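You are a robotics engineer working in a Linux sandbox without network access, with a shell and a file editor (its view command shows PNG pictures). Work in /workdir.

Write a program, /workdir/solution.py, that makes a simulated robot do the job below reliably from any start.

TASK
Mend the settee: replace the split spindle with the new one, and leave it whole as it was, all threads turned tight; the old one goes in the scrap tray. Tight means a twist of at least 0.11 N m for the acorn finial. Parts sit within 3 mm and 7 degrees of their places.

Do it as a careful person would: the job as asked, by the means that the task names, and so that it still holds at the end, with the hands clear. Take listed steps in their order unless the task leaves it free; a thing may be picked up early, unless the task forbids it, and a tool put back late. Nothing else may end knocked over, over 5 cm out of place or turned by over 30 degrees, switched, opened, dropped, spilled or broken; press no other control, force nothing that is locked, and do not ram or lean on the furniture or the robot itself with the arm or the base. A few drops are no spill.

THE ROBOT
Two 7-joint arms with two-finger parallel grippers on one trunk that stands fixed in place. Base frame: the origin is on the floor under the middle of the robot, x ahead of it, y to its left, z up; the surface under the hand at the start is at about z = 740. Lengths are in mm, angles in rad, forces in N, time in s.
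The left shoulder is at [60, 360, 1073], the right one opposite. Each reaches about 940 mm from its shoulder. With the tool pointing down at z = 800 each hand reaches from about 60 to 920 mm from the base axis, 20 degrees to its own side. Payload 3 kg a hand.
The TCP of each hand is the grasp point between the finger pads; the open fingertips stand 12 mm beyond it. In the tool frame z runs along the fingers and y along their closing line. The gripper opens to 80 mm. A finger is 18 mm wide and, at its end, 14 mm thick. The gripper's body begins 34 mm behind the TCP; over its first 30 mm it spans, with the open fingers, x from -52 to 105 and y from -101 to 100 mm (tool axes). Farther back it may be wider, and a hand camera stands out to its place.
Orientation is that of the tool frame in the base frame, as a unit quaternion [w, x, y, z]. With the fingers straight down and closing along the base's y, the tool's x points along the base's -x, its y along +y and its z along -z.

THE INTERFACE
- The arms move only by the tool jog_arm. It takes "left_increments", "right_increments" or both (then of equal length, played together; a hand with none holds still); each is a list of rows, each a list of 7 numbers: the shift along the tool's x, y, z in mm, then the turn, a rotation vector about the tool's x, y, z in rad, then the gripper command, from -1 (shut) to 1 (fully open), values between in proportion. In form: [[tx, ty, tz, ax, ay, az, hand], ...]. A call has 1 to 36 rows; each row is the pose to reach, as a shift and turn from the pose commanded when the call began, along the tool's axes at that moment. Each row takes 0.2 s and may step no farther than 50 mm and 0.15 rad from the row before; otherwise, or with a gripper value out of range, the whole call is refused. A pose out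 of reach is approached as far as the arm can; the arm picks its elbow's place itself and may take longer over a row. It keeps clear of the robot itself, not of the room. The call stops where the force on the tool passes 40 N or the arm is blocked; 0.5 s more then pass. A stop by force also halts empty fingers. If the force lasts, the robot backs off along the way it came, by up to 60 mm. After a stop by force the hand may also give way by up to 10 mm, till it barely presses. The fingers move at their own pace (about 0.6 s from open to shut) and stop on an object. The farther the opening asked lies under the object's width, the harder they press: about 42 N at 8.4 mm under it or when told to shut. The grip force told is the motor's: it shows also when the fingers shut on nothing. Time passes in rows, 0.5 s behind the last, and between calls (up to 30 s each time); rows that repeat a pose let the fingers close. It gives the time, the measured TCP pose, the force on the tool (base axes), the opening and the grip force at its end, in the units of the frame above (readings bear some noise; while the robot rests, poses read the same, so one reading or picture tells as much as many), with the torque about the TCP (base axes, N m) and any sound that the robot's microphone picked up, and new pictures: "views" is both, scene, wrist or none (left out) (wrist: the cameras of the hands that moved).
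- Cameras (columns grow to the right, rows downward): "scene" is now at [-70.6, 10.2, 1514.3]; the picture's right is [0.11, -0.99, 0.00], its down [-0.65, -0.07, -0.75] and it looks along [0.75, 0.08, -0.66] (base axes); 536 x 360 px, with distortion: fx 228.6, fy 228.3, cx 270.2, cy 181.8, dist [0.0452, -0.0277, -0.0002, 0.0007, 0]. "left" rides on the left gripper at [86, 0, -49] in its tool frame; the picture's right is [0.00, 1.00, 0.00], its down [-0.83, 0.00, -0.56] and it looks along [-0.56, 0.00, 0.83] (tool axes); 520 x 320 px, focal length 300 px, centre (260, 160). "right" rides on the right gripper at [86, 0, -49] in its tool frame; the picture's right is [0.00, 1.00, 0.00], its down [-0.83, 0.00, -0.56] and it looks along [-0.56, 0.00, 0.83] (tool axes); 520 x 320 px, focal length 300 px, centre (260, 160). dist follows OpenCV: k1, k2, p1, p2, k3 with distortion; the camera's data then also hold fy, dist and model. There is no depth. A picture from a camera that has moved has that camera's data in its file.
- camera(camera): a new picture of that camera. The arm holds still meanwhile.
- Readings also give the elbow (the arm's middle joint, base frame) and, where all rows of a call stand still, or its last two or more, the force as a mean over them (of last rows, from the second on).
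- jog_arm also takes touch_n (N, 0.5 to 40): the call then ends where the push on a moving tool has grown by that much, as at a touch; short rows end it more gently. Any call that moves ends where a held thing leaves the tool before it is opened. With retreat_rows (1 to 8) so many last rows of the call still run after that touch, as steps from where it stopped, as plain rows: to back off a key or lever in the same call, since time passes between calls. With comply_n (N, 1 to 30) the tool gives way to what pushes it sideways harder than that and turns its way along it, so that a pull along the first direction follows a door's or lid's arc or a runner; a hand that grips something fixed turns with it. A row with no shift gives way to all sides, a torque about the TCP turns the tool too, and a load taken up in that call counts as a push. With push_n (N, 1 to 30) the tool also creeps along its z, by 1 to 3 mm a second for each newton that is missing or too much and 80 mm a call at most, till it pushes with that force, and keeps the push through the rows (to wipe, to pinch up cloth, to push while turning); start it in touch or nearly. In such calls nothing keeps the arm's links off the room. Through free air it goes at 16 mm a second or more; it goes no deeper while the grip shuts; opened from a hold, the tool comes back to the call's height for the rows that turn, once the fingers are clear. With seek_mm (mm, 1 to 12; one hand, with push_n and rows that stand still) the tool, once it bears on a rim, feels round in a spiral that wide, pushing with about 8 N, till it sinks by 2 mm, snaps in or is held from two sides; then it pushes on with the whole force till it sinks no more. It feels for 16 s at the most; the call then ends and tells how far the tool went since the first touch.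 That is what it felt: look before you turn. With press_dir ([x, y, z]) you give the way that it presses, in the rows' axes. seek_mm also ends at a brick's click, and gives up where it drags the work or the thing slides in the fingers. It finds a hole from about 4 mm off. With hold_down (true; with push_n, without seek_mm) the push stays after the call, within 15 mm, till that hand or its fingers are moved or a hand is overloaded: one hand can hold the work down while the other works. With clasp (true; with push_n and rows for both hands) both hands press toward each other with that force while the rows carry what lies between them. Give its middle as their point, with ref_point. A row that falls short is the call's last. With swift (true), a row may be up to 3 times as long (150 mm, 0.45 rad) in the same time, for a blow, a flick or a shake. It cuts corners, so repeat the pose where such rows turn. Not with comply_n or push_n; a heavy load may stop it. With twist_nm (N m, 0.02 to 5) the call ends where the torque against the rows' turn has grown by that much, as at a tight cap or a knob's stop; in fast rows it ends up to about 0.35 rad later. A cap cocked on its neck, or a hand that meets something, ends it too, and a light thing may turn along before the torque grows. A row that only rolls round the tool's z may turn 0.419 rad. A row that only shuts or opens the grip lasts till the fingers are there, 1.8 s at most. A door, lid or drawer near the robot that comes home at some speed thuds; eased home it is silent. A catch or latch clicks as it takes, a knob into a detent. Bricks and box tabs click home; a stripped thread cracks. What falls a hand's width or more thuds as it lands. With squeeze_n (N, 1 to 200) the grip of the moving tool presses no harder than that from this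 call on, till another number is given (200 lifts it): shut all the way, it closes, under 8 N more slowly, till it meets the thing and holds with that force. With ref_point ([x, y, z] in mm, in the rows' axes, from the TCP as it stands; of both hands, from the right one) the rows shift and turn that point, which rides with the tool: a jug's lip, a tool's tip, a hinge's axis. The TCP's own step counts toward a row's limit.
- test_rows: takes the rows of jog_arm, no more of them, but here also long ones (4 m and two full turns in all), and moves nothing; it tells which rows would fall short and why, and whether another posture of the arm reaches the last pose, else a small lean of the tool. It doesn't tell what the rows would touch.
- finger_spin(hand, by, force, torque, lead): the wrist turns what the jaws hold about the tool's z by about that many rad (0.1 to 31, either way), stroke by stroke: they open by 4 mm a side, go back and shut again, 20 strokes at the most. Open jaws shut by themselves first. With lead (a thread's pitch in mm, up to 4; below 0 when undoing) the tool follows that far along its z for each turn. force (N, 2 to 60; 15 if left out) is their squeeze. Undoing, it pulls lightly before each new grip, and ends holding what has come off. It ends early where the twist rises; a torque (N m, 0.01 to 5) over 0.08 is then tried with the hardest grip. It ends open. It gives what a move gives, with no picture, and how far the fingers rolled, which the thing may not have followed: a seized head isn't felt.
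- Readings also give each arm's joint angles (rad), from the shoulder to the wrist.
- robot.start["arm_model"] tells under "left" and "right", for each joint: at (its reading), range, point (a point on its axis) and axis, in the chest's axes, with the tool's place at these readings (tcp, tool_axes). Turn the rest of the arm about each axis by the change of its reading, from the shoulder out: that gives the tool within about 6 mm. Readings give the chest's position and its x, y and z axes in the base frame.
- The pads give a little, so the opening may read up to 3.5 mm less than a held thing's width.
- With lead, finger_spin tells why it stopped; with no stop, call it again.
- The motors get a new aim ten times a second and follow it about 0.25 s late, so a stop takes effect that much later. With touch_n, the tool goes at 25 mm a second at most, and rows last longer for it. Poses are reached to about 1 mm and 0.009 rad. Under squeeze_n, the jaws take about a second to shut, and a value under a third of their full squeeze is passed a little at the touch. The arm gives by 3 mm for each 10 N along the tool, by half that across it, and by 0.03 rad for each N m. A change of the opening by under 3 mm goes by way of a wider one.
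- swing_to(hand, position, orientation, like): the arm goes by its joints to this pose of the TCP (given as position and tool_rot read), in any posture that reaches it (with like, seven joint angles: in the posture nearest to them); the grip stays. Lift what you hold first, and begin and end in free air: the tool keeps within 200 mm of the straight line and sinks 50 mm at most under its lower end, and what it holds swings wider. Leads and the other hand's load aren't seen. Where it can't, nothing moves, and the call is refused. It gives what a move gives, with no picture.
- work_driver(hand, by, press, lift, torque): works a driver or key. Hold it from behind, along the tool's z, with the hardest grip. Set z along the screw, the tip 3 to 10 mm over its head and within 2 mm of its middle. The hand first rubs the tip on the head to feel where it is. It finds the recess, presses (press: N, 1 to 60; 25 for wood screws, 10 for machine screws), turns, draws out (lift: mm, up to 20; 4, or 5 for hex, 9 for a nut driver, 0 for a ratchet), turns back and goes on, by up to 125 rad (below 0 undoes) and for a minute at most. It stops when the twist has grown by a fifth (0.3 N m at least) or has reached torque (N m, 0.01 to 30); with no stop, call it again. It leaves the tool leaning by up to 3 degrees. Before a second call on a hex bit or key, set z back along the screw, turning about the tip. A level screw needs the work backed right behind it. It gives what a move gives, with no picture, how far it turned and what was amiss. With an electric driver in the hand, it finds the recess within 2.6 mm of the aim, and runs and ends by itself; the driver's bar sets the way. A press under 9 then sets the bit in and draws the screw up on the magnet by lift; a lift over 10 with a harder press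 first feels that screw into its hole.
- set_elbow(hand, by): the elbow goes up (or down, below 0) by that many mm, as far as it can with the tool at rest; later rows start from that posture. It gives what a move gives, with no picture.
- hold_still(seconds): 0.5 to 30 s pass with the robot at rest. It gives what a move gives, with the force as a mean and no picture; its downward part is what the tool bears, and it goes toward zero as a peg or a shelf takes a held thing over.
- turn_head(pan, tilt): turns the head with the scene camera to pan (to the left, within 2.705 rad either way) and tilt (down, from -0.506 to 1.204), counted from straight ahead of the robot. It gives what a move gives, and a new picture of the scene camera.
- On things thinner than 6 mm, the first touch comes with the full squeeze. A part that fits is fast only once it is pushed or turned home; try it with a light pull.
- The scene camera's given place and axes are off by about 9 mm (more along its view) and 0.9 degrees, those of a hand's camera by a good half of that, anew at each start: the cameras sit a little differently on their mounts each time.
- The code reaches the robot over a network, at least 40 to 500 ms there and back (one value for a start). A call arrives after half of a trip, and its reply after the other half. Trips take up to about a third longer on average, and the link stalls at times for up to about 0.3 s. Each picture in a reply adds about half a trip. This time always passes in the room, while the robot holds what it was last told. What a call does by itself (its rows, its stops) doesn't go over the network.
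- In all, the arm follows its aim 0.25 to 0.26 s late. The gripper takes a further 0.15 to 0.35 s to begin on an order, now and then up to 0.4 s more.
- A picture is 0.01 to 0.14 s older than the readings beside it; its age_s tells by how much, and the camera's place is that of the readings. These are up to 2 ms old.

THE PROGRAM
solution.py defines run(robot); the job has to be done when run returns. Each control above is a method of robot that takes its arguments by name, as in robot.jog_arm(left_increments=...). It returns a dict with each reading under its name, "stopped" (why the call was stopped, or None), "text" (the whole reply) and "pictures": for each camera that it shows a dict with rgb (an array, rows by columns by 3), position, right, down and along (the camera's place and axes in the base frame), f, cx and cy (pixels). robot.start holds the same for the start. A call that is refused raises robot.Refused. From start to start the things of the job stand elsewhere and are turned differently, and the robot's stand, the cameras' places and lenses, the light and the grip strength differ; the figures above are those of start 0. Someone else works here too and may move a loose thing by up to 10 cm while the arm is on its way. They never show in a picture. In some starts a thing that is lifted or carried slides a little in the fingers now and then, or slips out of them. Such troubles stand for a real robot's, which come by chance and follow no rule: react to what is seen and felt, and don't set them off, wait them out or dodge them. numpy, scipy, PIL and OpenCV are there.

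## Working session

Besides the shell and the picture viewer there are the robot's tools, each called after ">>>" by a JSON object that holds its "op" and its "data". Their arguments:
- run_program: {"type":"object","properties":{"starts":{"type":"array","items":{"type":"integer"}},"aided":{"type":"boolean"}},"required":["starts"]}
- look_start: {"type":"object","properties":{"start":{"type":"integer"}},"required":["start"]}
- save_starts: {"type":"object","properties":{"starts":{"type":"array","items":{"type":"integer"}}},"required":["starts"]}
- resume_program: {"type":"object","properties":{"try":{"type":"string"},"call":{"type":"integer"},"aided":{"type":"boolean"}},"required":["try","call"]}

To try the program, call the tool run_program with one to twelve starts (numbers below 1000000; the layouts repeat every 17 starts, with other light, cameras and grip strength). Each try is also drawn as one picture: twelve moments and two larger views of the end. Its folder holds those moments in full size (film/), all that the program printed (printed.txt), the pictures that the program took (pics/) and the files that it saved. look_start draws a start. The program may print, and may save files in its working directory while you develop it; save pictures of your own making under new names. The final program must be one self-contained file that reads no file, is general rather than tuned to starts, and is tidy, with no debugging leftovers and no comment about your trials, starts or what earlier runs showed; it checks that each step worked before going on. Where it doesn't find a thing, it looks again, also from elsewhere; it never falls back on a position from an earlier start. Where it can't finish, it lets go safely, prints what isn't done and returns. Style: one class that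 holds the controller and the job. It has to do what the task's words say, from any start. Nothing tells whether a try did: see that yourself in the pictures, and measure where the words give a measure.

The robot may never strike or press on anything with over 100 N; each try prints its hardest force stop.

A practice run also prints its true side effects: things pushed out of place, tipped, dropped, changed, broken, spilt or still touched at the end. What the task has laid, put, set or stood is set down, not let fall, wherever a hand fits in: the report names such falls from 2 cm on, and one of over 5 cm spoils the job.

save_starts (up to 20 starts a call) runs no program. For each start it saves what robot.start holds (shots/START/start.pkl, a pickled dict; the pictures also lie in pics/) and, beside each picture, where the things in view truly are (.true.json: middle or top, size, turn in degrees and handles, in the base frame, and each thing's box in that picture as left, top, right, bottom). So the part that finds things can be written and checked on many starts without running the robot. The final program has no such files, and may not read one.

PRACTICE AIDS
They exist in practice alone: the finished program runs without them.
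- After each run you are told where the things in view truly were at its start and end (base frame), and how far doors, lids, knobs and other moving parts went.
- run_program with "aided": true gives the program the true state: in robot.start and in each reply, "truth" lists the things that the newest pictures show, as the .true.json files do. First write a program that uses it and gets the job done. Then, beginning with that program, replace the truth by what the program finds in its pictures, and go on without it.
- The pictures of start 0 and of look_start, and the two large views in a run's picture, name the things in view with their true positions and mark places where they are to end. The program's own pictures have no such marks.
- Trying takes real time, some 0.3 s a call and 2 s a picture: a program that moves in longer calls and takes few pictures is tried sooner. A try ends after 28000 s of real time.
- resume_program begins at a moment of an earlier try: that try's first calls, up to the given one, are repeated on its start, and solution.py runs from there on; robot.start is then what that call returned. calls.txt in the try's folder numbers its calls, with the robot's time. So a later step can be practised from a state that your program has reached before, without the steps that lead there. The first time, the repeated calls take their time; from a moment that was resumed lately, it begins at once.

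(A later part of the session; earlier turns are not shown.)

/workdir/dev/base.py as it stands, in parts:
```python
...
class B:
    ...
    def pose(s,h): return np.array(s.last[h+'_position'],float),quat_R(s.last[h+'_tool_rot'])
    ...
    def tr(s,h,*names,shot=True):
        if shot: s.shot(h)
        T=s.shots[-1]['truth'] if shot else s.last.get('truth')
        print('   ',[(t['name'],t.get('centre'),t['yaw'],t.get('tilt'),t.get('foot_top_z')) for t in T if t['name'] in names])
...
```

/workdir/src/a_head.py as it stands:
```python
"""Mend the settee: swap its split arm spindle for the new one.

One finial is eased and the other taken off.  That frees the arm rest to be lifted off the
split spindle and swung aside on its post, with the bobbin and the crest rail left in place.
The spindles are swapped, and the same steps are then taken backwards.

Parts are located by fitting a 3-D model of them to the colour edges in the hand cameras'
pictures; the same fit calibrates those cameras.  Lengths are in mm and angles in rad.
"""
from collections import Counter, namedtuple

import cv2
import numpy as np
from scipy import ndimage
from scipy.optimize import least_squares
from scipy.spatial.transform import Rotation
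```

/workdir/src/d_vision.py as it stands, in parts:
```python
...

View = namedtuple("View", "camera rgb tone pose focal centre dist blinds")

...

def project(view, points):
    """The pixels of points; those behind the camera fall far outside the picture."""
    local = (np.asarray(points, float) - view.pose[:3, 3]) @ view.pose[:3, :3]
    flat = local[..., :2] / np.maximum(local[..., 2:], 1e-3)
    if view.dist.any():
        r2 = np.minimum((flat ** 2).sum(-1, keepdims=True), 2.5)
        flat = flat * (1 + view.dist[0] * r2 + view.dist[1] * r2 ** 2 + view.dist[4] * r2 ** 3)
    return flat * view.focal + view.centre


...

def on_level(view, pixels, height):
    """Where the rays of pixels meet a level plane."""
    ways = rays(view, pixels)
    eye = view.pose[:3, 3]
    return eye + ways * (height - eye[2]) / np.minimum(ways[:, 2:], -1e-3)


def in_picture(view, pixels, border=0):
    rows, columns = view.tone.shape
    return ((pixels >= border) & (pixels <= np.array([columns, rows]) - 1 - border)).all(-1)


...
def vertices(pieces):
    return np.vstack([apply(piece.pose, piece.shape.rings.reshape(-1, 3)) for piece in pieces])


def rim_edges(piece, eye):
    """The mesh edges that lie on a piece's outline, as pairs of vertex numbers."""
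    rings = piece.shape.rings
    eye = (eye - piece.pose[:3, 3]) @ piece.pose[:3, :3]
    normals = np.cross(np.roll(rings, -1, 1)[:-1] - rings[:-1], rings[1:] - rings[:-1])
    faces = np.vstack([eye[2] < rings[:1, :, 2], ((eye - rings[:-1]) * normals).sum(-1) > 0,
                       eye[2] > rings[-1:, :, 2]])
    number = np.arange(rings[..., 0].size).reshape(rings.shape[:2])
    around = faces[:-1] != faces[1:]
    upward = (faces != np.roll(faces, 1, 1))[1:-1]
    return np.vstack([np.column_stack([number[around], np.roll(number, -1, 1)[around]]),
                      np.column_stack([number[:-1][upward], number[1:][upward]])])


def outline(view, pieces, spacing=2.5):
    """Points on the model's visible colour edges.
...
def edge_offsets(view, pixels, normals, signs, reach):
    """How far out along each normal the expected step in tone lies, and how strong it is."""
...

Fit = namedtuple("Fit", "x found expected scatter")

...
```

View /workdir/start0/pics/000_scene.png

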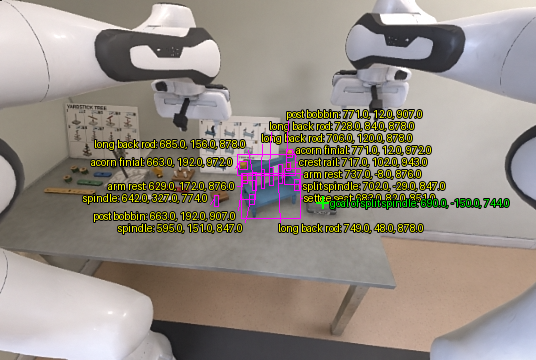

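```bash
cd /workdir; cat sheet.py; ls runs/014_start0/pics | head -80; ls runs/011_start4/pics; cat dev/e8.py dev/e9.py
```

```text
import sys,pickle,cv2,numpy as np,glob
# usage: sheet.py rundir scale cols idx...
d=sys.argv[1]; sc=float(sys.argv[2]); cols=int(sys.argv[3])
fs=sorted(glob.glob(d+'/pics/*.png'))
if len(sys.argv)>4: fs=[f for k in sys.argv[4:] for f in fs if f.split('/')[-1].startswith(k)]
ims=[]
for f in fs:
    im=cv2.imread(f); im=cv2.resize(im,(520,320)) if im.shape[1]!=520 else im
    im=cv2.resize(im,None,fx=sc,fy=sc,interpolation=cv2.INTER_CUBIC)
    cv2.putText(im,f.split('/')[-1][:-4],(4,14),0,0.5,(0,0,255),1); ims.append(im)
while len(ims)%cols: ims.append(ims[0]*0)
cv2.imwrite('v/s.png',np.vstack([np.hstack(ims[i:i+cols]) for i in range(0,len(ims),cols)]))
print(len(fs))
000_left.json
000_left.png
000_right.json
000_right.png
000_scene.json
000_scene.png
003_scene.json
003_scene.png
005_right.json
005_right.png
008_right.json
008_right.png
010_right.json
010_right.png
013_right.json
013_right.png
015_right.json
015_right.png
018_right.json
018_right.png
020_right.json
020_right.png
022_right.json
022_right.png
025_right.json
025_right.png
027_right.json
027_right.png
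031_left.json
031_left.png
034_left.json
034_left.png
036_left.json
036_left.png
039_left.json
039_left.png
041_left.json
041_left.png
044_left.json
044_left.png
047_left.json
047_left.png
050_left.json
050_left.png
097_left.json
097_left.png
110_right.json
110_right.png
112_right.json
112_right.png
115_right.json
115_right.png
116_right.json
116_right.png
122_right.json
122_right.png
128_right.json
128_right.png
132_right.json
132_right.png
136_right.json
136_right.png
141_right.json
141_right.png
145_right.json
145_right.png
149_right.json
149_right.png
153_right.json
153_right.png
157_right.json
157_right.png
162_right.json
162_right.png
166_right.json
166_right.png
170_right.json
170_right.png
174_right.json
174_right.png
179_right.json
179_right.png
183_right.json
183_right.png
def run(robot):
    b=B(robot); h='right'
    a=np.radians(-89)
    post=np.array([518.7,-97.2,876.])
    Rs=Rz(a); az=a+np.pi/2
    G=post+Rs@np.array([0,-66,2.])
    R0=down(az)
    b.move(h,G+[0,0,150],R0,grip=0.2); b.move(h,G+[0,0,30],R0,hold=1); b.settle(h); b.move(h,G,R0,step=10); b.settle(h); b.show(h)
    b.set_grip(h,-1,squeeze_n=200); b.show(h)
    def pose(lift,tilt,swing):
        Q=Rz(swing)@Rot.from_rotvec(Rs@np.array([-np.radians(tilt),0,0])).as_matrix()
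        return post+[0,0,lift]+Q@(G-post),Q@R0
    for l,t in [(3,0),(5,0),(6,0),(6,2),(6,4),(6,5),(6,6),(6,7),(6,8),(6,9)]:
        b.move(h,*pose(l,t,0),step=1,astep=0.01,hold=3); b.show(h,(l,t)); b.z('left','settee seat','arm rest','split spindle')
def run(robot):
    b=B(robot); h='right'
    p,R=cam_pose([460,-100,870],330,-0.9,0.25); b.move('left',p+[0,0,100],R); b.move('left',p,R)
    a=np.radians(-89.7)
    post=np.array([517.8,-97.0,876.])
    Rs=Rz(a); az=a+np.pi/2
    G=post+Rs@np.array([0,-70,7.])
    R0=down(az,np.radians(12))
    b.move(h,G+[0,0,150],R0,grip=0.2); b.move(h,G+[0,0,30],R0,hold=1); b.settle(h); b.move(h,G,R0,step=10); b.settle(h); b.show(h)
    b.set_grip(h,-1,squeeze_n=200); b.show(h)
    def pose(lift,tilt,swing):
        Q=Rz(np.radians(swing))@Rot.from_rotvec(Rs@np.array([-np.radians(tilt),0,0])).as_matrix()
        return post+[0,0,lift]+Q@(G-post),Q@R0
    for l,t,sw in [(5,0,0),(9,0,0),(10.5,0,0),(10.5,1.5,0),(10.5,2.5,0),(10.5,2.5,5),(10.5,2.5,12),(10.5,2.5,20),(5,0,28),(4,0,36),(4,0,44),(3,0,52),(0,0,52)]:
        b.move(h,*pose(l,t,sw),step=2,astep=0.03,hold=3); b.show(h,(l,t,sw)); b.z('left','settee seat','arm rest','split spindle')
    b.set_grip(h,0.2,2); b.rel(h,[0,0,60]); b.z('left','settee seat','arm rest','split spindle','crest rail','long back rod')
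```

```bash
cd /workdir; python3 sheet.py runs/014_start0 0.75 4 003 005 008 010 013 015 018 020 022 031 034 036 039 041 044 047; cp v/s.png v/s1.png; python3 sheet.py runs/011_start4 0.75 4 110 112 115 116 122 128 132 136 141 145 149 153 157 162 166 170 174 179 183; cp v/s.png v/s2.png
```

```text
16
19
```

View /workdir/v/s1.png

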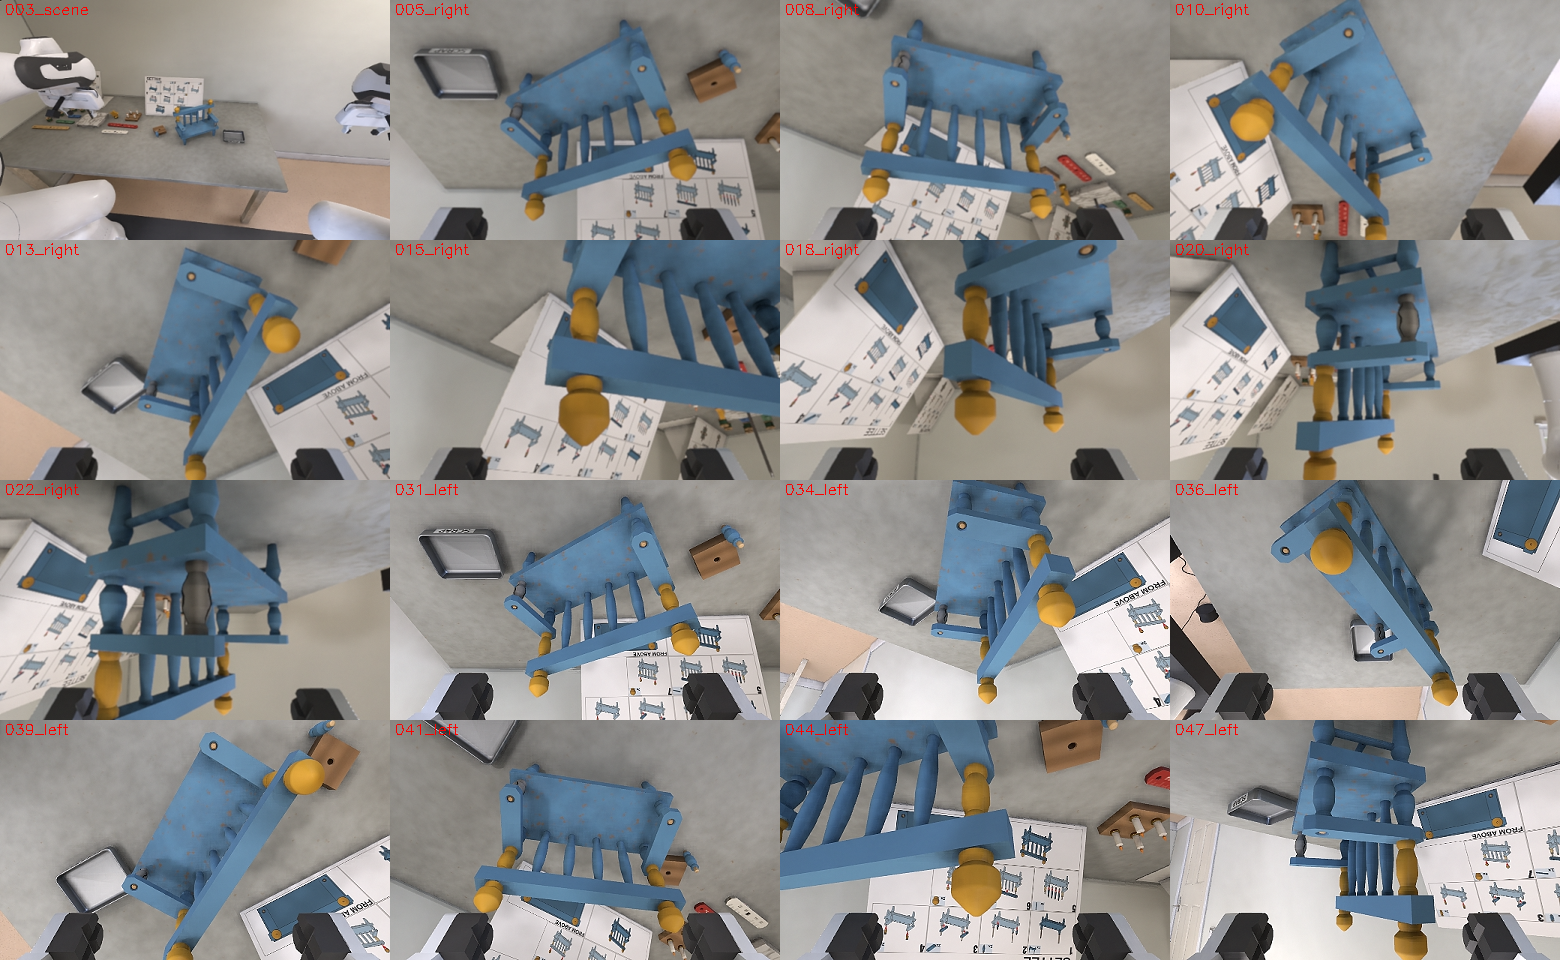

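View /workdir/v/s2.png

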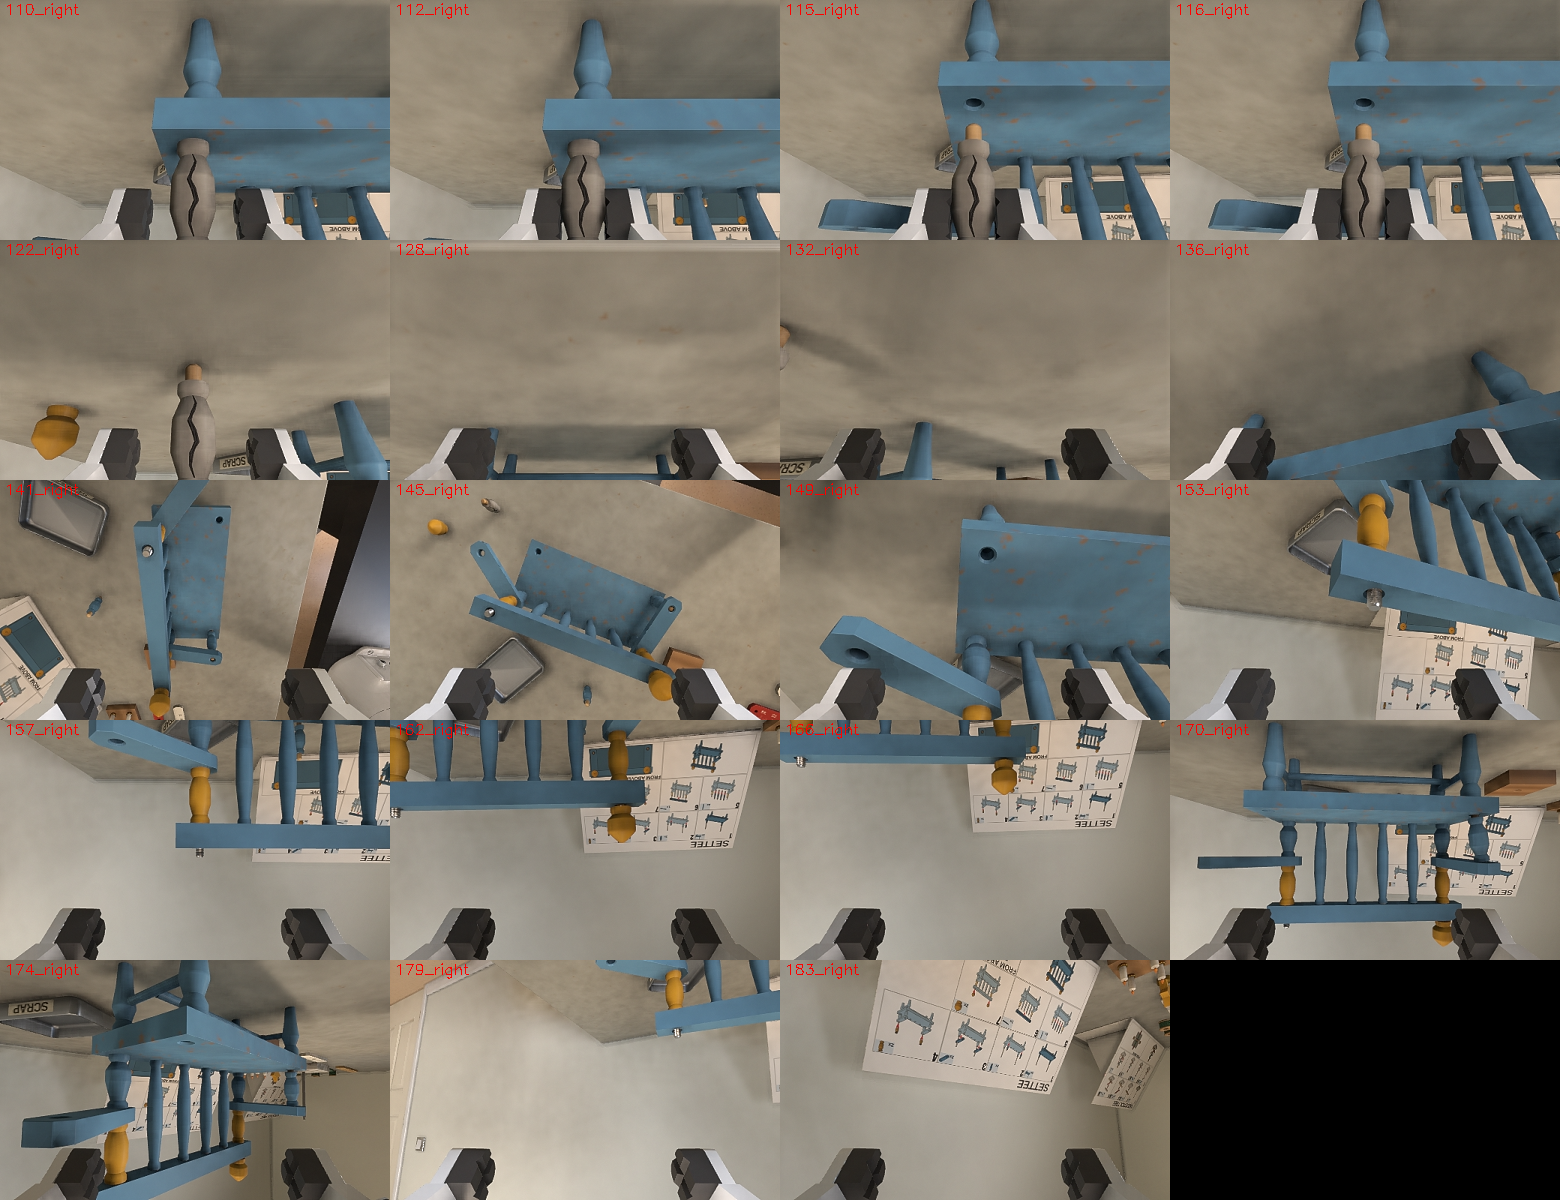

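```bash
cd /workdir; cat > /tmp/a.py <<'E'
import pickle,cv2,numpy as np
ims=[]
for s in range(17):
    S=pickle.load(open(f'shots/{s}/start.pkl','rb'))
    im=S['pictures']['right']['rgb'][::-1,::-1,::-1].copy()
    im=cv2.resize(im,None,fx=.75,fy=.75,interpolation=cv2.INTER_AREA); cv2.putText(im,str(s),(4,16),0,.6,(0,0,255),2); ims.append(im)
while len(ims)%4: ims.append(ims[0]*0)
cv2.imwrite('v/s.png',np.vstack([np.hstack(ims[i:i+4]) for i in range(0,len(ims),4)]))
for s in range(17):
    S=pickle.load(open(f'shots/{s}/start.pkl','rb')); print(s,S['left_position'],S['right_position'],S['head pan, tilt'],S['chest position'],S['pictures']['scene']['position'])
print(S['pictures']['scene'].keys())
E
python3 /tmp/a.py
```

```text
0 [528.6, 282.5, 1195.4] [623.2, -197.3, 1214.6] [0.11, 0.717] [-0.0, -0.0, 1073.2] [ -70.6   10.2 1514.3]
1 [548.9, 340.2, 1207.5] [494.7, -196.4, 1204.6] [-0.052, 0.791] [0.0, 0.0, 1072.9] [ -74.1   -4.8 1507.5]
2 [537.1, 340.8, 1135.2] [572.7, -136.8, 1166.3] [0.051, 0.749] [0.1, -0.0, 1072.9] [ -71.8    4.7 1511.5]
3 [551.8, 237.0, 1197.8] [476.2, -202.8, 1180.0] [-0.04, 0.913] [0.0, 0.0, 1073.1] [ -81.5   -3.3 1497. ]
4 [603.9, 304.5, 1202.2] [510.3, -259.1, 1153.5] [0.044, 0.848] [0.0, 0.2, 1073.0] [ -77.3    3.7 1502.5]
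5 [520.5, 254.2, 1152.5] [532.5, -298.1, 1220.2] [-0.087, 0.789] [0.0, -0.0, 1073.0] [ -74.2   -7.8 1507.7]
6 [475.7, 95.6, 1172.9] [543.5, -341.8, 1240.8] [-0.108, 0.749] [0.0, 0.2, 1073.1] [ -72.2  -10.  1511.4]
7 [579.5, 219.6, 1193.8] [538.9, -216.3, 1178.5] [-0.059, 0.757] [0.0, 0.1, 1073.1] [ -72.3   -5.4 1510.6]
8 [494.5, 206.4, 1133.1] [549.8, -290.9, 1194.4] [-0.026, 0.764] [0.0, 0.1, 1073.1] [ -72.6   -2.5 1509.9]
9 [481.9, 178.4, 1176.8] [580.2, -310.1, 1157.2] [-0.147, 0.752] [-0.0, -0.1, 1072.9] [ -72.9  -13.5 1511.1]
10 [582.4, 192.5, 1224.5] [530.3, -294.4, 1162.9] [-0.103, 0.771] [0.0, 0.0, 1072.9] [ -73.3   -9.4 1509.4]
11 [575.6, 128.9, 1160.7] [568.3, -270.4, 1173.8] [-0.194, 0.803] [-0.1, 0.2, 1072.9] [ -76.3  -17.3 1506.5]
12 [486.1, 218.9, 1144.7] [640.5, -238.1, 1199.9] [-0.028, 0.714] [-0.0, 0.1, 1072.9] [ -69.9   -2.6 1514.6]
13 [516.6, 187.7, 1216.3] [491.7, -288.8, 1140.0] [0.021, 0.824] [0.1, 0.0, 1073.0] [ -75.8    1.9 1504.6]
14 [635.9, 153.6, 1140.8] [456.5, -352.7, 1180.2] [-0.182, 0.812] [-0.1, 0.1, 1073.0] [ -76.5  -16.  1505.8]
15 [602.5, 293.8, 1151.0] [576.6, -311.9, 1234.7] [0.024, 0.768] [0.1, -0.0, 1073.0] [ -72.8    2.2 1509.5]
16 [629.4, 152.7, 1183.0] [575.8, -279.7, 1200.0] [-0.072, 0.813] [0.0, 0.1, 1073.1] [ -75.5   -6.3 1505.5]
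dict_keys(['position', 'right', 'down', 'along', 'f', 'cx', 'cy', 'fy', 'dist', 'model', 'age_s', 'rgb'])
```

View /workdir/v/s.png

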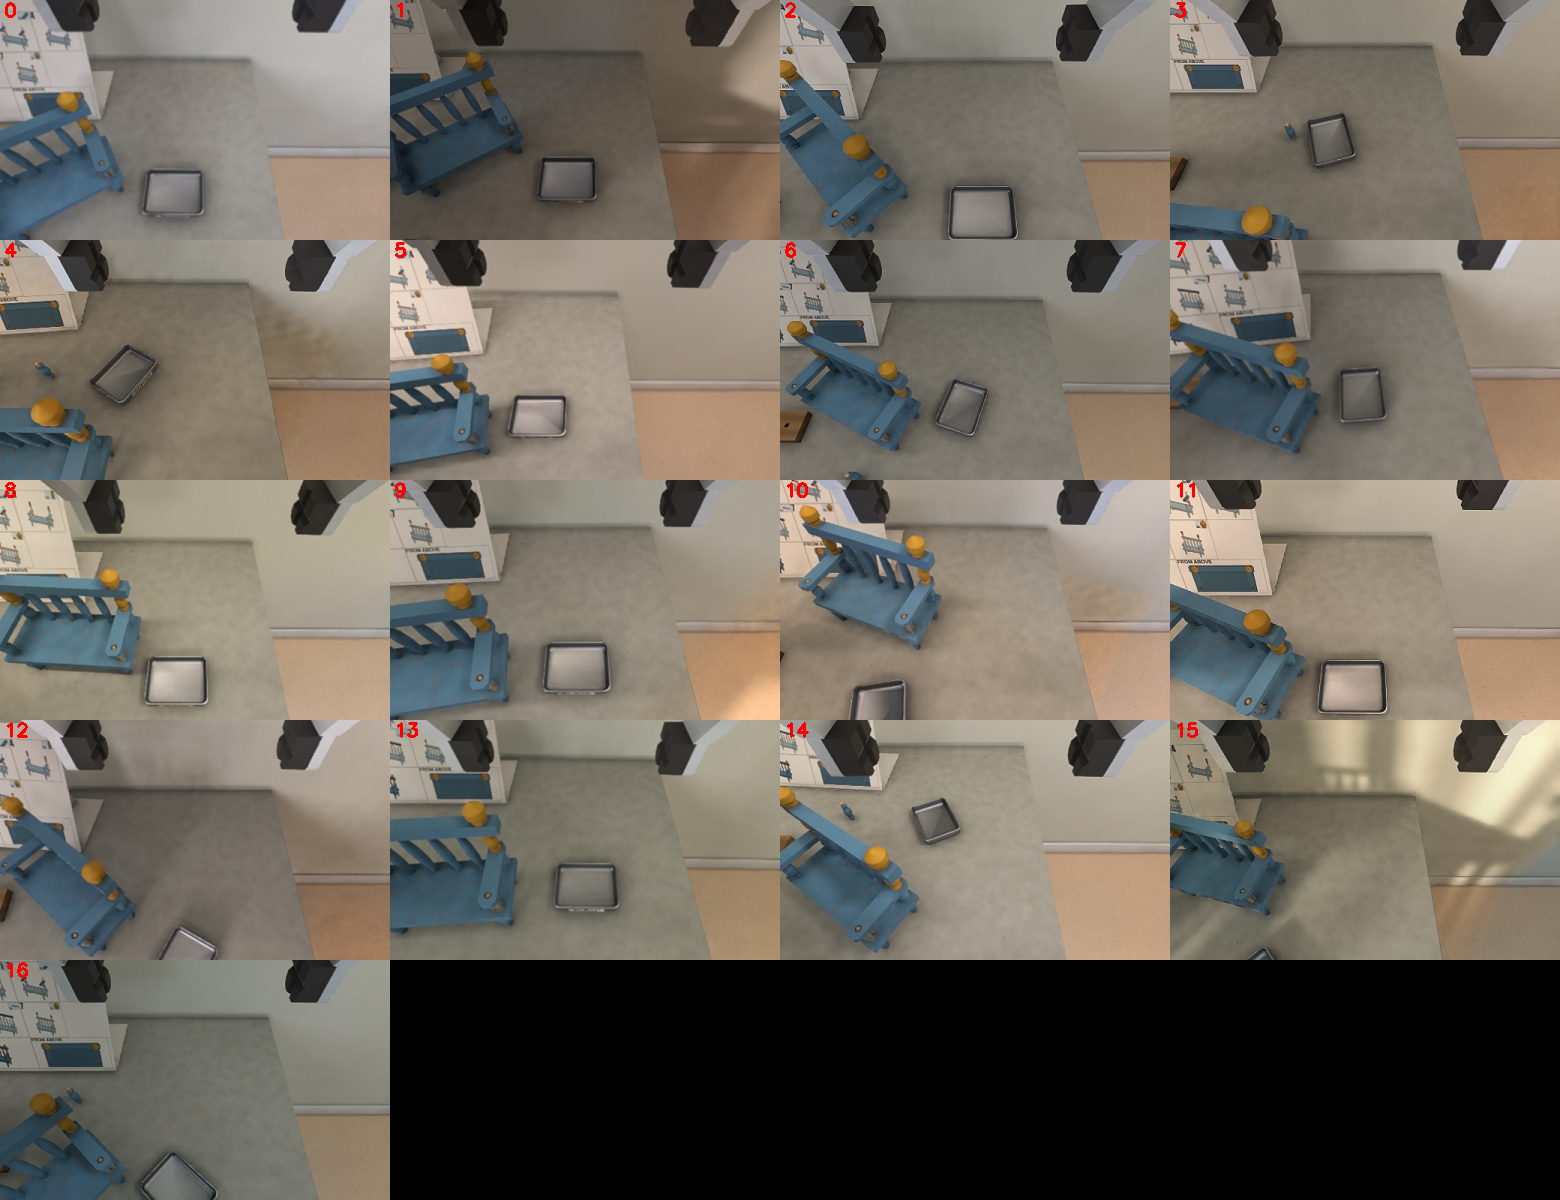

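```bash
cd /workdir; mkdir -p old; cp -r src old/src1
cat > src/b_geom.py <<'E'
# ---------------------------------------------------------------------------- geometry

UP = np.array([0.0, 0.0, 1.0])


def unit(v):
    v = np.asarray(v, float)
    return v / np.linalg.norm(v, axis=-1, keepdims=True)


def wrap(angle):
    return (angle + np.pi) % (2 * np.pi) - np.pi


def heading_of(v):
    return np.arctan2(v[1], v[0])


def turn(x=0.0, y=0.0, z=0.0):
    """The rotation matrix of a rotation vector."""
    return cv2.Rodrigues(np.array([x, y, z], float))[0]


def frame(position=(0, 0, 0), R=np.eye(3)):
    T = np.eye(4)
    T[:3, :3], T[:3, 3] = R, position
    return T


def nudge(six):
    """The pose change given by a shift and a rotation vector."""
    return frame(six[:3], turn(*six[3:]))


def change(start, end):
    """The shift and rotation vector that lead from one pose to another, in the first's axes."""
    T = inv(start) @ end
    return np.concatenate([T[:3, 3], Rotation.from_matrix(T[:3, :3]).as_rotvec()])


def apply(T, points):
    return np.asarray(points, float) @ T[:3, :3].T + T[:3, 3]


def raised(T, height):
    return frame(T[:3, 3] + height * UP, T[:3, :3])


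def backed(T, distance):
    """A tool pose drawn back along its fingers."""
    return T @ frame(-distance * UP)


def tool_at(position, heading, lean=0.0):
    """A tool pose with the fingers down, leant so that they point towards the heading."""
    return frame(position, turn(z=heading) @ turn(y=np.pi - lean))


def lattice(*axes):
    return np.array(np.meshgrid(*axes, indexing="ij"), float).reshape(len(axes), -1).T


def places_around(centre, span, step):
    """Points on a level square grid."""
    offsets = np.arange(-span, span + 0.1, step)
    return centre + lattice(offsets, offsets, [0])


def ring(radius, height=0.0, count=12):
    a = np.arange(count) * 2 * np.pi / count
    return np.column_stack([radius * np.cos(a), radius * np.sin(a), np.full(count, height)])


E
cat > src/c_model.py <<'E'
# ---------------------------------------------------------------------------- the parts

Shape = namedtuple("Shape", "rings low high rounding holds")
Piece = namedtuple("Piece", "name shape paint pose")
BLUE, PLAIN, WARM, HIDDEN = 1, 0, -1, 9     # the first three: the sign of blue minus red


def lathe(*profile):
    """A turned shape, from (height, radius) pairs."""
    z, r = np.array(profile, float).T
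    rings = np.array([ring(radius, height, 24) for height, radius in profile])
    return Shape(rings, rings.min((0, 1)), rings.max((0, 1)), r.max(),
                 lambda P: np.hypot(P[..., 0], P[..., 1]) <= np.interp(P[..., 2], z, r))


def plank(x, y, z, cut=0.0):
    """A box over three ranges, with its upright corners cut off by so much."""
    (x0, x1), (y0, y1) = sorted(x), sorted(y)
    corners = [(x0, y0), (x1, y0), (x1, y1), (x0, y1)]
    if cut:
        corners = [(x0 + cut, y0), (x1 - cut, y0), (x1, y0 + cut), (x1, y1 - cut),
                   (x1 - cut, y1), (x0 + cut, y1), (x0, y1 - cut), (x0, y0 + cut)]
    rings = np.array([[(*corner, height) for corner in corners] for height in z], float)
    return Shape(rings, rings.min((0, 1)), rings.max((0, 1)), cut,
                 lambda P: np.minimum(P[..., 0] - x0, x1 - P[..., 0])
                 + np.minimum(P[..., 1] - y0, y1 - P[..., 1]) >= cut)


def parts(shape, paint, places=((0, 0, 0),), R=np.eye(3)):
    return [(shape, paint, frame(place, R)) for place in places]


def spindle(paint):
    body = lathe((-23, 7.5), (-19.2, 7.5), (-15.8, 6), (-6, 9.5), (6, 9.5), (15.8, 6),
                 (19.2, 7.5), (23, 7.5))
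    return (parts(body, paint) + parts(lathe((-34, 2.6), (-32.5, 4), (-23, 4)), WARM)
            + parts(lathe((23, 4), (32.5, 4), (34, 2.6)), WARM))


# The settee's origin lies under the middle of its seat; x runs to its right, y to its back.
SIDES = {"left": -1, "right": 1}
SEAT_TOP, TENON, PITCH = 84, 11, 1.25
LEG = lathe((0, 6), (40, 10.7), (51, 7.4), (57.5, 9.7), (68, 9.7))
STUB = lathe((0, 8.3), (3.6, 8.3), (7, 6.4), (14, 10.6), (21.5, 11), (39, 6.4), (42.5, 8.4),
             (46, 8.4))
ROD = lathe((0, 5.9), (4, 5.9), (8, 4.8), (39, 7.9), (69, 7.9), (100, 4.8), (104, 5.9), (108, 5.9))
BOBBIN = lathe((0, 9), (3.7, 9), (7.5, 6.9), (18.4, 9.9), (31.6, 9.9), (42.5, 6.9), (46.3, 9),
               (50, 9))
FINIAL = lathe((-20, 10.5), (-16, 10.5), (-12.4, 8.6), (-7.5, 14), (4.3, 14), (15, 3))
PARTS = {
    "settee": parts(plank((-122, 122), (-56, 56), (68, SEAT_TOP)), BLUE)
    + parts(LEG, BLUE, lattice([-100, 100], [-42, 42], [0]))
    + parts(lathe((-42, 3.9), (42, 3.9)), BLUE, lattice([-100, 100], [0], [36]), turn(x=np.pi / 2))
    + parts(lathe((-100, 3.9), (100, 3.9)), BLUE, [(0, 0, 36)], turn(y=np.pi / 2))
    + parts(ROD, BLUE, lattice([-63, -21, 21, 63], [40], [SEAT_TOP]))
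    + parts(STUB, BLUE, lattice([-105, 105], [40], [SEAT_TOP]))
    + parts(lathe((130, 4), (222, 4)), PLAIN, lattice([-105, 105], [40], [0])),
    "crest rail": parts(plank((-127, 127), (-11, 11), (-11, 11)), BLUE),
    "split spindle": spindle(PLAIN),
    "new spindle": spindle(BLUE),
    "scrap tray": parts(plank((-65, 65), (-2, 2), (0, 26)), HIDDEN, lattice([0], [-48, 48], [0]))
    + parts(plank((-2, 2), (-50, 50), (0, 26)), HIDDEN, lattice([-63, 63], [0], [0])),
}
SEATS = {"crest rail": frame((0, 40, 203))}     # where each part sits on the whole settee
for word, sign in SIDES.items():
    for kind, made_of, y, z in (
            ("spindle", spindle(BLUE), -40, 107),
            ("arm rest", parts(plank((-13, 13), (-96, 16), (-6, 6), 7), BLUE), 40, 136),
            ("bobbin", parts(BOBBIN, WARM), 40, 142),
            ("finial", parts(FINIAL, WARM), 40, 234)):
        PARTS[f"{word} {kind}"] = made_of
        SEATS[f"{word} {kind}"] = frame((105 * sign, y, z))

# Marks are groups of (cue, weight, points): what a thing's pictures should show, and where.
SETTEE_MARKS = (
    ("blue", 1.0, np.vstack([lattice([-100, -35, 35, 100], [-40, 25], [80]),
                             lattice([-110, -55, 0, 55, 110], [40], [203]),
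                             lattice([-63, -21, 21, 63], [40], [140]),
                             lattice([-105, 105], [-35, 10], [136])])),
    ("yellow", 0.8, lattice([-105, 105], [40], [167, 230])),
    ("blue", -0.5, np.vstack([lattice([-150, 150], [-40, 40], [76]),
                              lattice([-70, 70], [-85, 85], [76])])))
TRAY_RIM = np.vstack([lattice(np.linspace(-50, 50, 6), [-45, 45], [18]),
                      lattice([-60, 60], np.linspace(-35, 35, 5), [18])])
TRAY_MARKS = (("dark", 1.0, TRAY_RIM), ("dark", -0.5, TRAY_RIM[::2] * (1.4, 1.5, 0)),
              ("dark", -0.4, lattice([-25, 25], [-10, 10], [4])))


E
python3 - <<'E'
s=open('/workdir/src/d_vision.py').read()
a=s.index('View = namedtuple'); b=s.index('def project')
s=s[:a]+'''View = namedtuple("View", "camera rgb tone cues pose focal centre dist blinds")


def colour_cues(rgb):
    """Maps, from 0 to 1, of how blue, how yellow and how dark a thin line each pixel is."""
    rgb = cv2.GaussianBlur(rgb, (0, 0), 0.7) + 8
    greyish = np.ptp(rgb, axis=2) < 0.3 * rgb.max(2)
    cast = np.median(unit(rgb[greyish]), axis=0) if greyish.any() else np.ones(3)
    red, green, blue = np.moveaxis(rgb / cast, 2, 0)
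    chroma = (blue - red) / (blue + red)
    light = rgb.mean(2)
    shade = 1 - light / cv2.morphologyEx(light, cv2.MORPH_CLOSE, np.ones((17, 17)))
    cues = {"blue": (chroma - 0.07) / 0.09,
            "yellow": np.minimum(-chroma - 0.25, (green - blue) / (green + blue) - 0.17) / 0.1,
            "dark": np.minimum(shade / 0.5, (0.2 - np.abs(chroma)) / 0.07)}
    return {name: np.clip(cue, 0, 1).astype(np.float32) for name, cue in cues.items()}


def make_view(camera, picture, blinds=()):
    """A picture with its camera's data; blinds are pieces that block the sight."""
    rgb = picture["rgb"].astype(np.float32)
    axes = np.column_stack([picture["right"], picture["down"], picture["along"]])
    return View(camera, rgb, rgb[..., 2] - rgb[..., 0], colour_cues(rgb),
                frame(picture["position"], Rotation.from_matrix(axes).as_matrix()),
                np.array([picture["f"], picture.get("fy", picture["f"])]),
                np.array([picture["cx"], picture["cy"]]) - 0.5,
                np.array(picture.get("dist", np.zeros(5)), float), list(blinds))


'''+s[b:]
a=s.index('def on_level'); b=s.index('def in_picture')
s=s[:a]+s[b:]
a=s.index('def rim_edges')
s=s[:a]+'''def covered(view, pieces):
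    """A mask of the pixels that the pieces and the view's blinds cover, with a small margin."""
    mask = np.zeros(view.tone.shape, np.uint8)
    for piece in list(pieces) + view.blinds:
        corners = vertices([piece])
        if ((corners - view.pose[:3, 3]) @ view.pose[:3, 2]).min() > 1:
            hull = cv2.convexHull(np.clip(project(view, corners), -9e3, 9e3).astype(np.int32))
            cv2.fillConvexPoly(mask, hull, 1)
    return cv2.dilate(mask, np.ones((9, 9))) > 0


def sweep(views, marks, places, turns, known=()):
    """The best score of the marks at each place, and the turn that gives it.

    Pixels covered by the known pieces have no say.
    """
    sums = np.zeros((2, len(marks), len(turns), len(places)), np.float32)
    for view in views:
        free = np.pad(~covered(view, known), 1)
        for m, (cue, _, points) in enumerate(marks):
            maps = np.array([np.pad(view.cues[cue], 1) * free, free])
            for t, R in enumerate(turns):
                pixels = project(view, places + (points @ R.T)[:, None]) + 1.5
                column, row = np.clip(pixels, 0, np.array(free.shape[::-1]) - 1).astype(int).T
                sums[:, m, t] += maps[:, row, column].mean(2)
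    scores = np.tensordot([weight for _, weight, _ in marks], sums[0] / (sums[1] + 0.3), 1)
    return scores.max(0), np.array(turns)[scores.argmax(0)]


def peaks(views, marks, places, turns, known=(), count=1):
    """The best scores of a sweep, well apart from each other, each with its pose."""
    scores, best_turns = sweep(views, marks, places, turns, known)
    found = []
    for _ in range(count):
        k = scores.argmax()
        found.append((scores[k], frame(places[k], best_turns[k])))
        scores[np.linalg.norm(places - places[k], axis=1) < 50] = -np.inf
    return found


'''+s[a:]
a=s.index('Fit = namedtuple')
s=s[:a]+'''Fit = namedtuple("Fit", "x found expected")


def fit_model(build, spread, reaches):
    """Find the numbers x, each within about its spread of 0, for which the model matches.

    build(x) gives the pieces and the views.  The result counts, for each name of a piece,
    the outline points that were expected and those that were found.
    """
    def misfits(x):
        pieces, views = build(x)
        corners, out = vertices(pieces), []
        for view, (edges, share, normals, seen) in zip(views, matches):
            points = corners[edges[:, 0]] * share + corners[edges[:, 1]] * (1 - share)
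            out.append(((project(view, points) - seen) * normals).sum(1))
        return np.concatenate(out)

    x = np.zeros(len(spread))
    for reach in reaches:
        (pieces, views), matches, strengths, names = build(x), [], [], []
        for view in views:
            edges, share, pixels, normals, owner, signs = outline(view, pieces)
            offset, strength = edge_offsets(view, pixels, normals, signs, reach)
            matches.append((edges, share, normals, pixels + offset[:, None] * normals))
            strengths.extend(strength)
            names.extend(pieces[number].name for number in owner)
        trust = np.clip((np.array(strengths) - 2.5) / 8, 0, 1)
        for _ in range(3):
            miss = misfits(x)
            slopes = np.column_stack([misfits(x + 0.01 * step) - miss
                                      for step in np.diag(spread)]) / 0.01
            weight = trust / (1 + (miss / (0.3 * reach)) ** 2) / (0.5 * reach) ** 2
            x = x - spread * np.linalg.solve((slopes.T * weight) @ slopes + np.eye(len(x)),
                                             slopes.T @ (weight * miss) + x / spread)
    good = (np.array(strengths) > 3.5) & (np.abs(misfits(x)) < 1.5)
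    return Fit(x, Counter(name for name, found in zip(names, good) if found), Counter(names))


def match(fit, *names):
    """The share of the named things' outline that was found."""
    return sum(fit.found[name] for name in names) / (sum(fit.expected[name] for name in names) + 5)


'''
open('/workdir/src/d_vision.py','w').write(s)
s=open('/workdir/src/a_head.py').read()
s=s.replace("from scipy import ndimage\nfrom scipy.optimize import least_squares\n","from numpy.linalg import inv, norm\nfrom scipy import ndimage\n")
open('/workdir/src/a_head.py','w').write(s)
E
cat > lib.py <<'E'
import pickle,sys,time,glob,json,os
exec(''.join(open(f).read() for f in sorted(glob.glob('/workdir/src/*.py'))))
np.set_printoptions(precision=2,suppress=True,linewidth=170)
def truth(s):
    T={}
    for f in glob.glob(f'/workdir/shots/{s}/pics/*.true.json'):
        for t in json.load(open(f))['things']:
            if t['name']=='spindle' and t['centre'][2]>800: continue
            T[t['name']]=t
    return T
E
cat > /tmp/a.py <<'E'
exec(open('/workdir/lib.py').read())
ims=[]
for s in range(17):
    S=pickle.load(open(f'shots/{s}/start.pkl','rb')); T=truth(s)
    V=[make_view(c,p) for c,p in S['pictures'].items()]
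    t=time.time()
    P=places_around(np.array([600,0,740.]),480,16); P=P[np.abs(P[:,0]-600)<330]
    r=peaks(V,SETTEE_MARKS,P,[turn(z=a) for a in np.arange(24)*np.pi/12],count=2)
    t1=time.time()-t
    sc,X=r[0]; c=T['settee seat']
    known=[Piece(n,sh,pa,X@SEATS.get(n,np.eye(4))@o) for n in ['settee',*SEATS] for sh,pa,o in PARTS[n]]
    P=places_around(np.array([600,0,740.]),480,8); P=P[np.abs(P[:,0]-600)<330]
    t=time.time();r2=peaks(V,TRAY_MARKS,P,[turn(z=a) for a in np.arange(12)*np.pi/12],known,count=2); tr=T['doll scrap tray']
    print(s,f'{sc:.2f} {r[1][0]:.2f}',X[:2,3]-c['centre'][:2],round(np.degrees(heading_of(X[:,0]))-c['yaw']),f'{t1:.1f}s | tray {r2[0][0]:.2f} {r2[1][0]:.2f}',r2[0][1][:2,3]-tr['top'][:2],round((np.degrees(heading_of(r2[0][1][:,0]))-tr['yaw']+90)%180-90),tr['size'],f'{time.time()-t:.1f}s')
    if s in(1,5,15,16):
        v=[v for v in V if v.camera=='left'][0]; w=[v for v in V if v.camera=='right'][0]
        ims.append(np.hstack([np.hstack([u.rgb[:,:,::-1],255*np.dstack([u.cues['blue'],u.cues['dark'],u.cues['yellow']])]) for u in(v,w)]))
cv2.imwrite('v/s.png',cv2.resize(np.vstack(ims),None,fx=.7,fy=.7,interpolation=cv2.INTER_AREA))
E
python3 /tmp/a.py
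```

```text
0 1.00 0.77 [-19.  14.] -1 0.7s | tray 0.37 0.21 [-2.  6.] 0 [124.0, 94.0] 1.6s
1 1.17 0.69 [-14.  -4.] -2 0.7s | tray 0.43 0.21 [ -6. -10.] 0 [124.0, 94.0] 1.6s
2 0.92 0.74 [ 3. -4.] -3 0.7s | tray 0.49 0.20 [-6. -2.] 0 [124.0, 94.0] 1.6s
3 1.09 0.71 [-4.  8.] 6 0.6s | tray 0.43 0.28 [-11.  -5.] -1 [124.0, 94.0] 1.5s
4 1.25 0.90 [-5. -6.] 0 0.5s | tray 0.41 0.21 [11. 16.] 1 [124.0, 94.0] 1.6s
5 1.03 0.80 [-2.  2.] 5 0.7s | tray 0.44 0.32 [-8.  8.] 0 [124.0, 94.0] 1.6s
6 1.22 0.95 [-1.  5.] -5 0.5s | tray 0.36 0.33 [-2.  6.] 3 [124.0, 94.0] 1.0s
7 1.20 0.94 [ 3. -5.] 4 0.5s | tray 0.40 0.24 [6. 0.] -4 [124.0, 94.0] 1.6s
8 1.30 0.93 [ 6. -4.] 3 0.6s | tray 0.40 0.36 [2. 2.] 0 [124.0, 94.0] 1.2s
9 1.10 0.84 [-9. -7.] 6 0.5s | tray 0.49 0.30 [0. 4.] 0 [124.0, 94.0] 1.1s
10 1.14 0.83 [ 7. -5.] 6 0.4s | tray 0.45 0.34 [3. 2.] -9 [124.0, 94.0] 1.1s
11 1.30 0.81 [-1. -2.] 6 0.4s | tray 0.51 0.31 [2. 2.] 0 [124.0, 94.0] 1.1s
12 0.94 0.69 [ -5. -12.] 6 0.5s | tray 0.25 0.20 [-4. 19.] -2 [124.0, 94.0] 1.4s
13 0.97 0.75 [ 2. -1.] -5 0.4s | tray 0.27 0.22 [-6.  4.] 0 [124.0, 94.0] 1.1s
14 1.10 0.70 [1. 1.] 2 0.4s | tray 0.37 0.27 [-22.  -5.] 5 [124.0, 94.0] 1.1s
15 1.05 0.67 [10. -9.] -1 0.5s | tray 0.31 0.22 [  5. -14.] 2 [124.0, 94.0] 1.3s
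16 0.98 0.81 [-11.  -3.] -5 0.4s | tray 0.29 0.21 [ 1. -1.] -4 [124.0, 94.0] 1.1s[ WARN:0@34.806] global loadsave.cpp:1063 imwrite_ Unsupported depth image for selected encoder is fallbacked to CV_8U.
```

View /workdir/v/s.png

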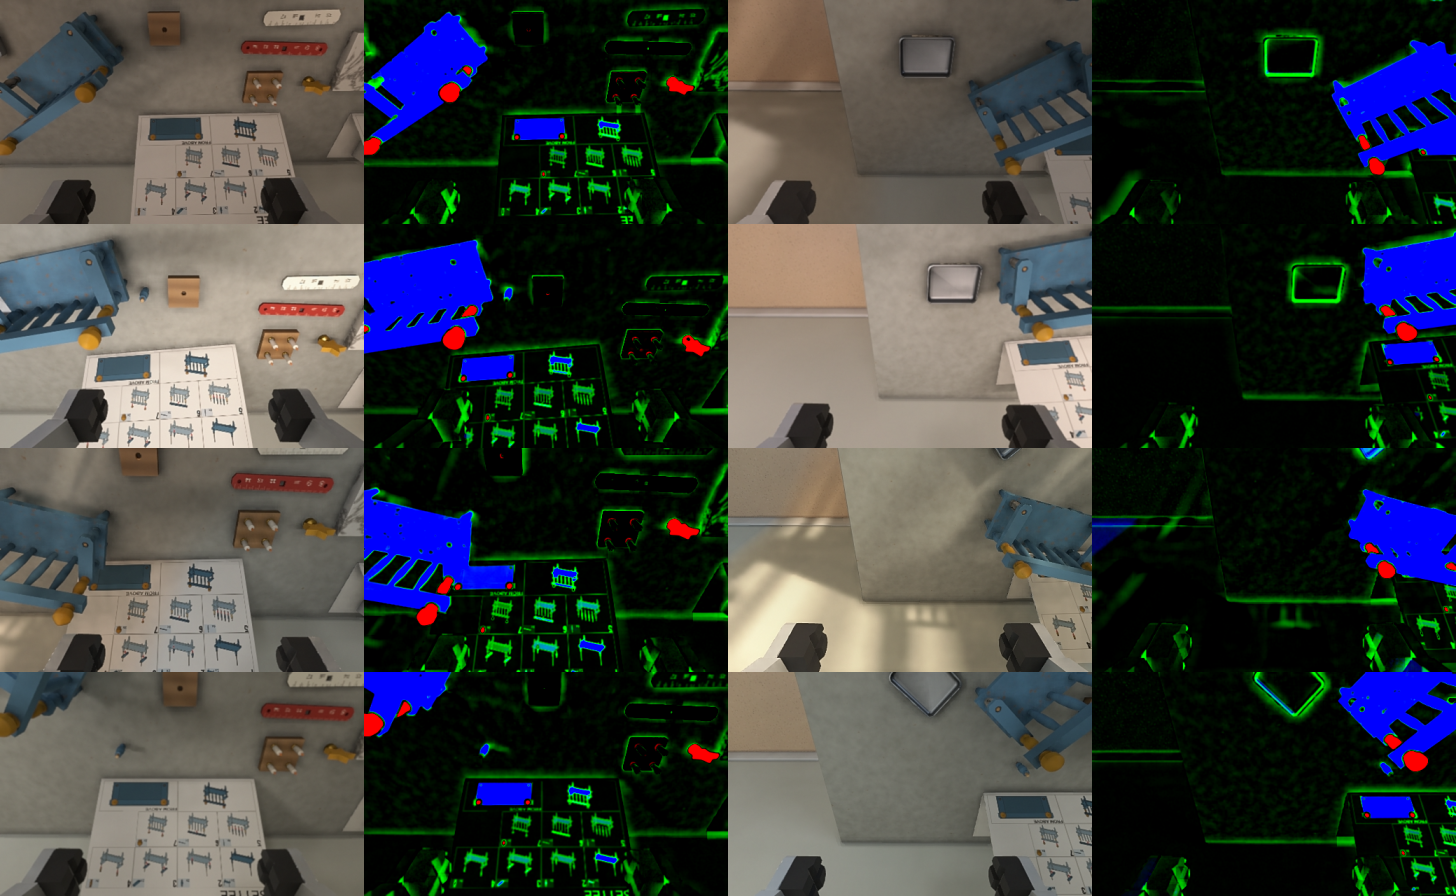

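```bash
cd /workdir; grep -h "finger_spin" dev/e*.py | cut -c1-200; grep -h ">>" runs/*/printed.txt | cut -c1-330 | sort | uniq | head -30; tail -12 runs/015_start4/printed.txt | cut -c1-600; tail -8 runs/015_start4/calls.txt | cut -c1-300; grep -h STOP runs/*/printed.txt | cut -c1-200 | sort | uniq | head
```

```text
    r=b.call('finger_spin',hand=h,by=6.28,lead=1.25,force=25,torque=0.15); b.show(h); b.z(h,'acorn finial','settee seat')
        r=b.call('finger_spin',hand=h,by=31,lead=1.25,force=25,torque=0.15); b.show(h); print(r['stopped']); b.z(h,'acorn finial','settee seat')
        r=b.call('finger_spin',hand=h,by=-6.28,lead=-2.0,force=25)
        r=b.call('finger_spin',hand=h,by=-6.28,lead=-1.25,force=25)
    r=b.call('finger_spin',hand=h,by=-12.56,lead=-1.25,force=25); b.show(h); b.extra(); b.tr(h,'acorn finial','settee seat')
    r=b.call('finger_spin',hand=h,by=-6.283*1.75,lead=-1.25,force=25); b.show(h); b.extra()
    r=b.call('finger_spin',hand=h,by=-6.283,lead=-1.25,force=25); b.show(h); b.extra()
  >> finger_spin ['fingers rolled: 14.416', 'strokes: 7']
  >> finger_spin ['fingers rolled: 16.755', 'strokes: 6']
  >> finger_spin ['fingers rolled: 6.283', 'strokes: 3']
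  >> jog_arm ["right hand out of reach, approached as far as the arm can: row 1 (row 1: the arm would meet the robot's body; short by 40.0 mm and 0.0 rad)"]
  >> finger_spin ['fingers rolled: 6.283', 'strokes: 3']
[356.6]  p [520.3, -99.5, 979.8] F [-0.11, -0.08, 0.11] T [-0.02, -0.03, 0.0] op 42.0 
     settee 479,5 z740-962 y-90 t0 | acorn  519,111 z957-992 y-90 t0 | acorn  520,-99 z961-996 y-88 t0
  >> finger_spin ['fingers rolled: 16.755', 'strokes: 6']
[421.0]  p [519.1, -102.9, 976.9] F [0.1, -0.16, -0.2] T [0.01, 0.0, 0.0] op 42.1 
None
     settee 481,4 z740-962 y-91 t0 | acorn  523,108 z957-992 y-91 t0 | acorn  519,-102 z957-992 y29 t0
  >> finger_spin ['fingers rolled: 14.416', 'strokes: 7']
[492.5]  p [518.2, -102.7, 974.1] F [-0.01, 0.14, 0.02] T [0.01, -0.02, 0.0] op 41.7 the twist at the wrist rose to the torque asked for
the twist at the wrist rose to the torque asked for
     settee 483,4 z740-962 y-92 t0 | acorn  527,107 z957-992 y-92 t0 | acorn  518,-103 z955-990 y-83 t0
[0.206, 0.063, 0.307, 2.264, -0.024, 0.819, -0.583] ['chest position: [0.0, 0.2, 1073.0]', 'chest axes: [[1.0, 0.0, 0.0], [0.0, 1.0, 0.0], [0.0, 0.0, 1.0]]', 'head pan, tilt: [0.044, 0.848]', 'fingers rolled: 14.416', 'strokes: 7', 'stopped: the twist at the wrist rose to the torque asked for']
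59 328.4 s jog_arm
60 328.5 s camera
61 356.6 s finger_spin
62 356.7 s camera
63 421.0 s finger_spin
64 421.1 s camera
65 492.5 s finger_spin
66 492.6 s camera
STOP right stopped in row 1 (right hand): the force on the tool passed its limit at 48 N (the readings are from after the stop); the commanded pose is now the measured one
STOP right stopped in row 10 (right hand): the force on the tool passed its limit at 44 N (the readings are from after the stop); the commanded pose is now the measured one
STOP right stopped in row 4 (right hand): the force on the tool passed its limit at 40 N (the readings are from after the stop) (hand on the other arm); the commanded pose is now the measured one
STOP right stopped in row 7 (right hand): the force on the tool changed by as much as was asked; the commanded pose now lies on the row's line, as far along as the tool got
```

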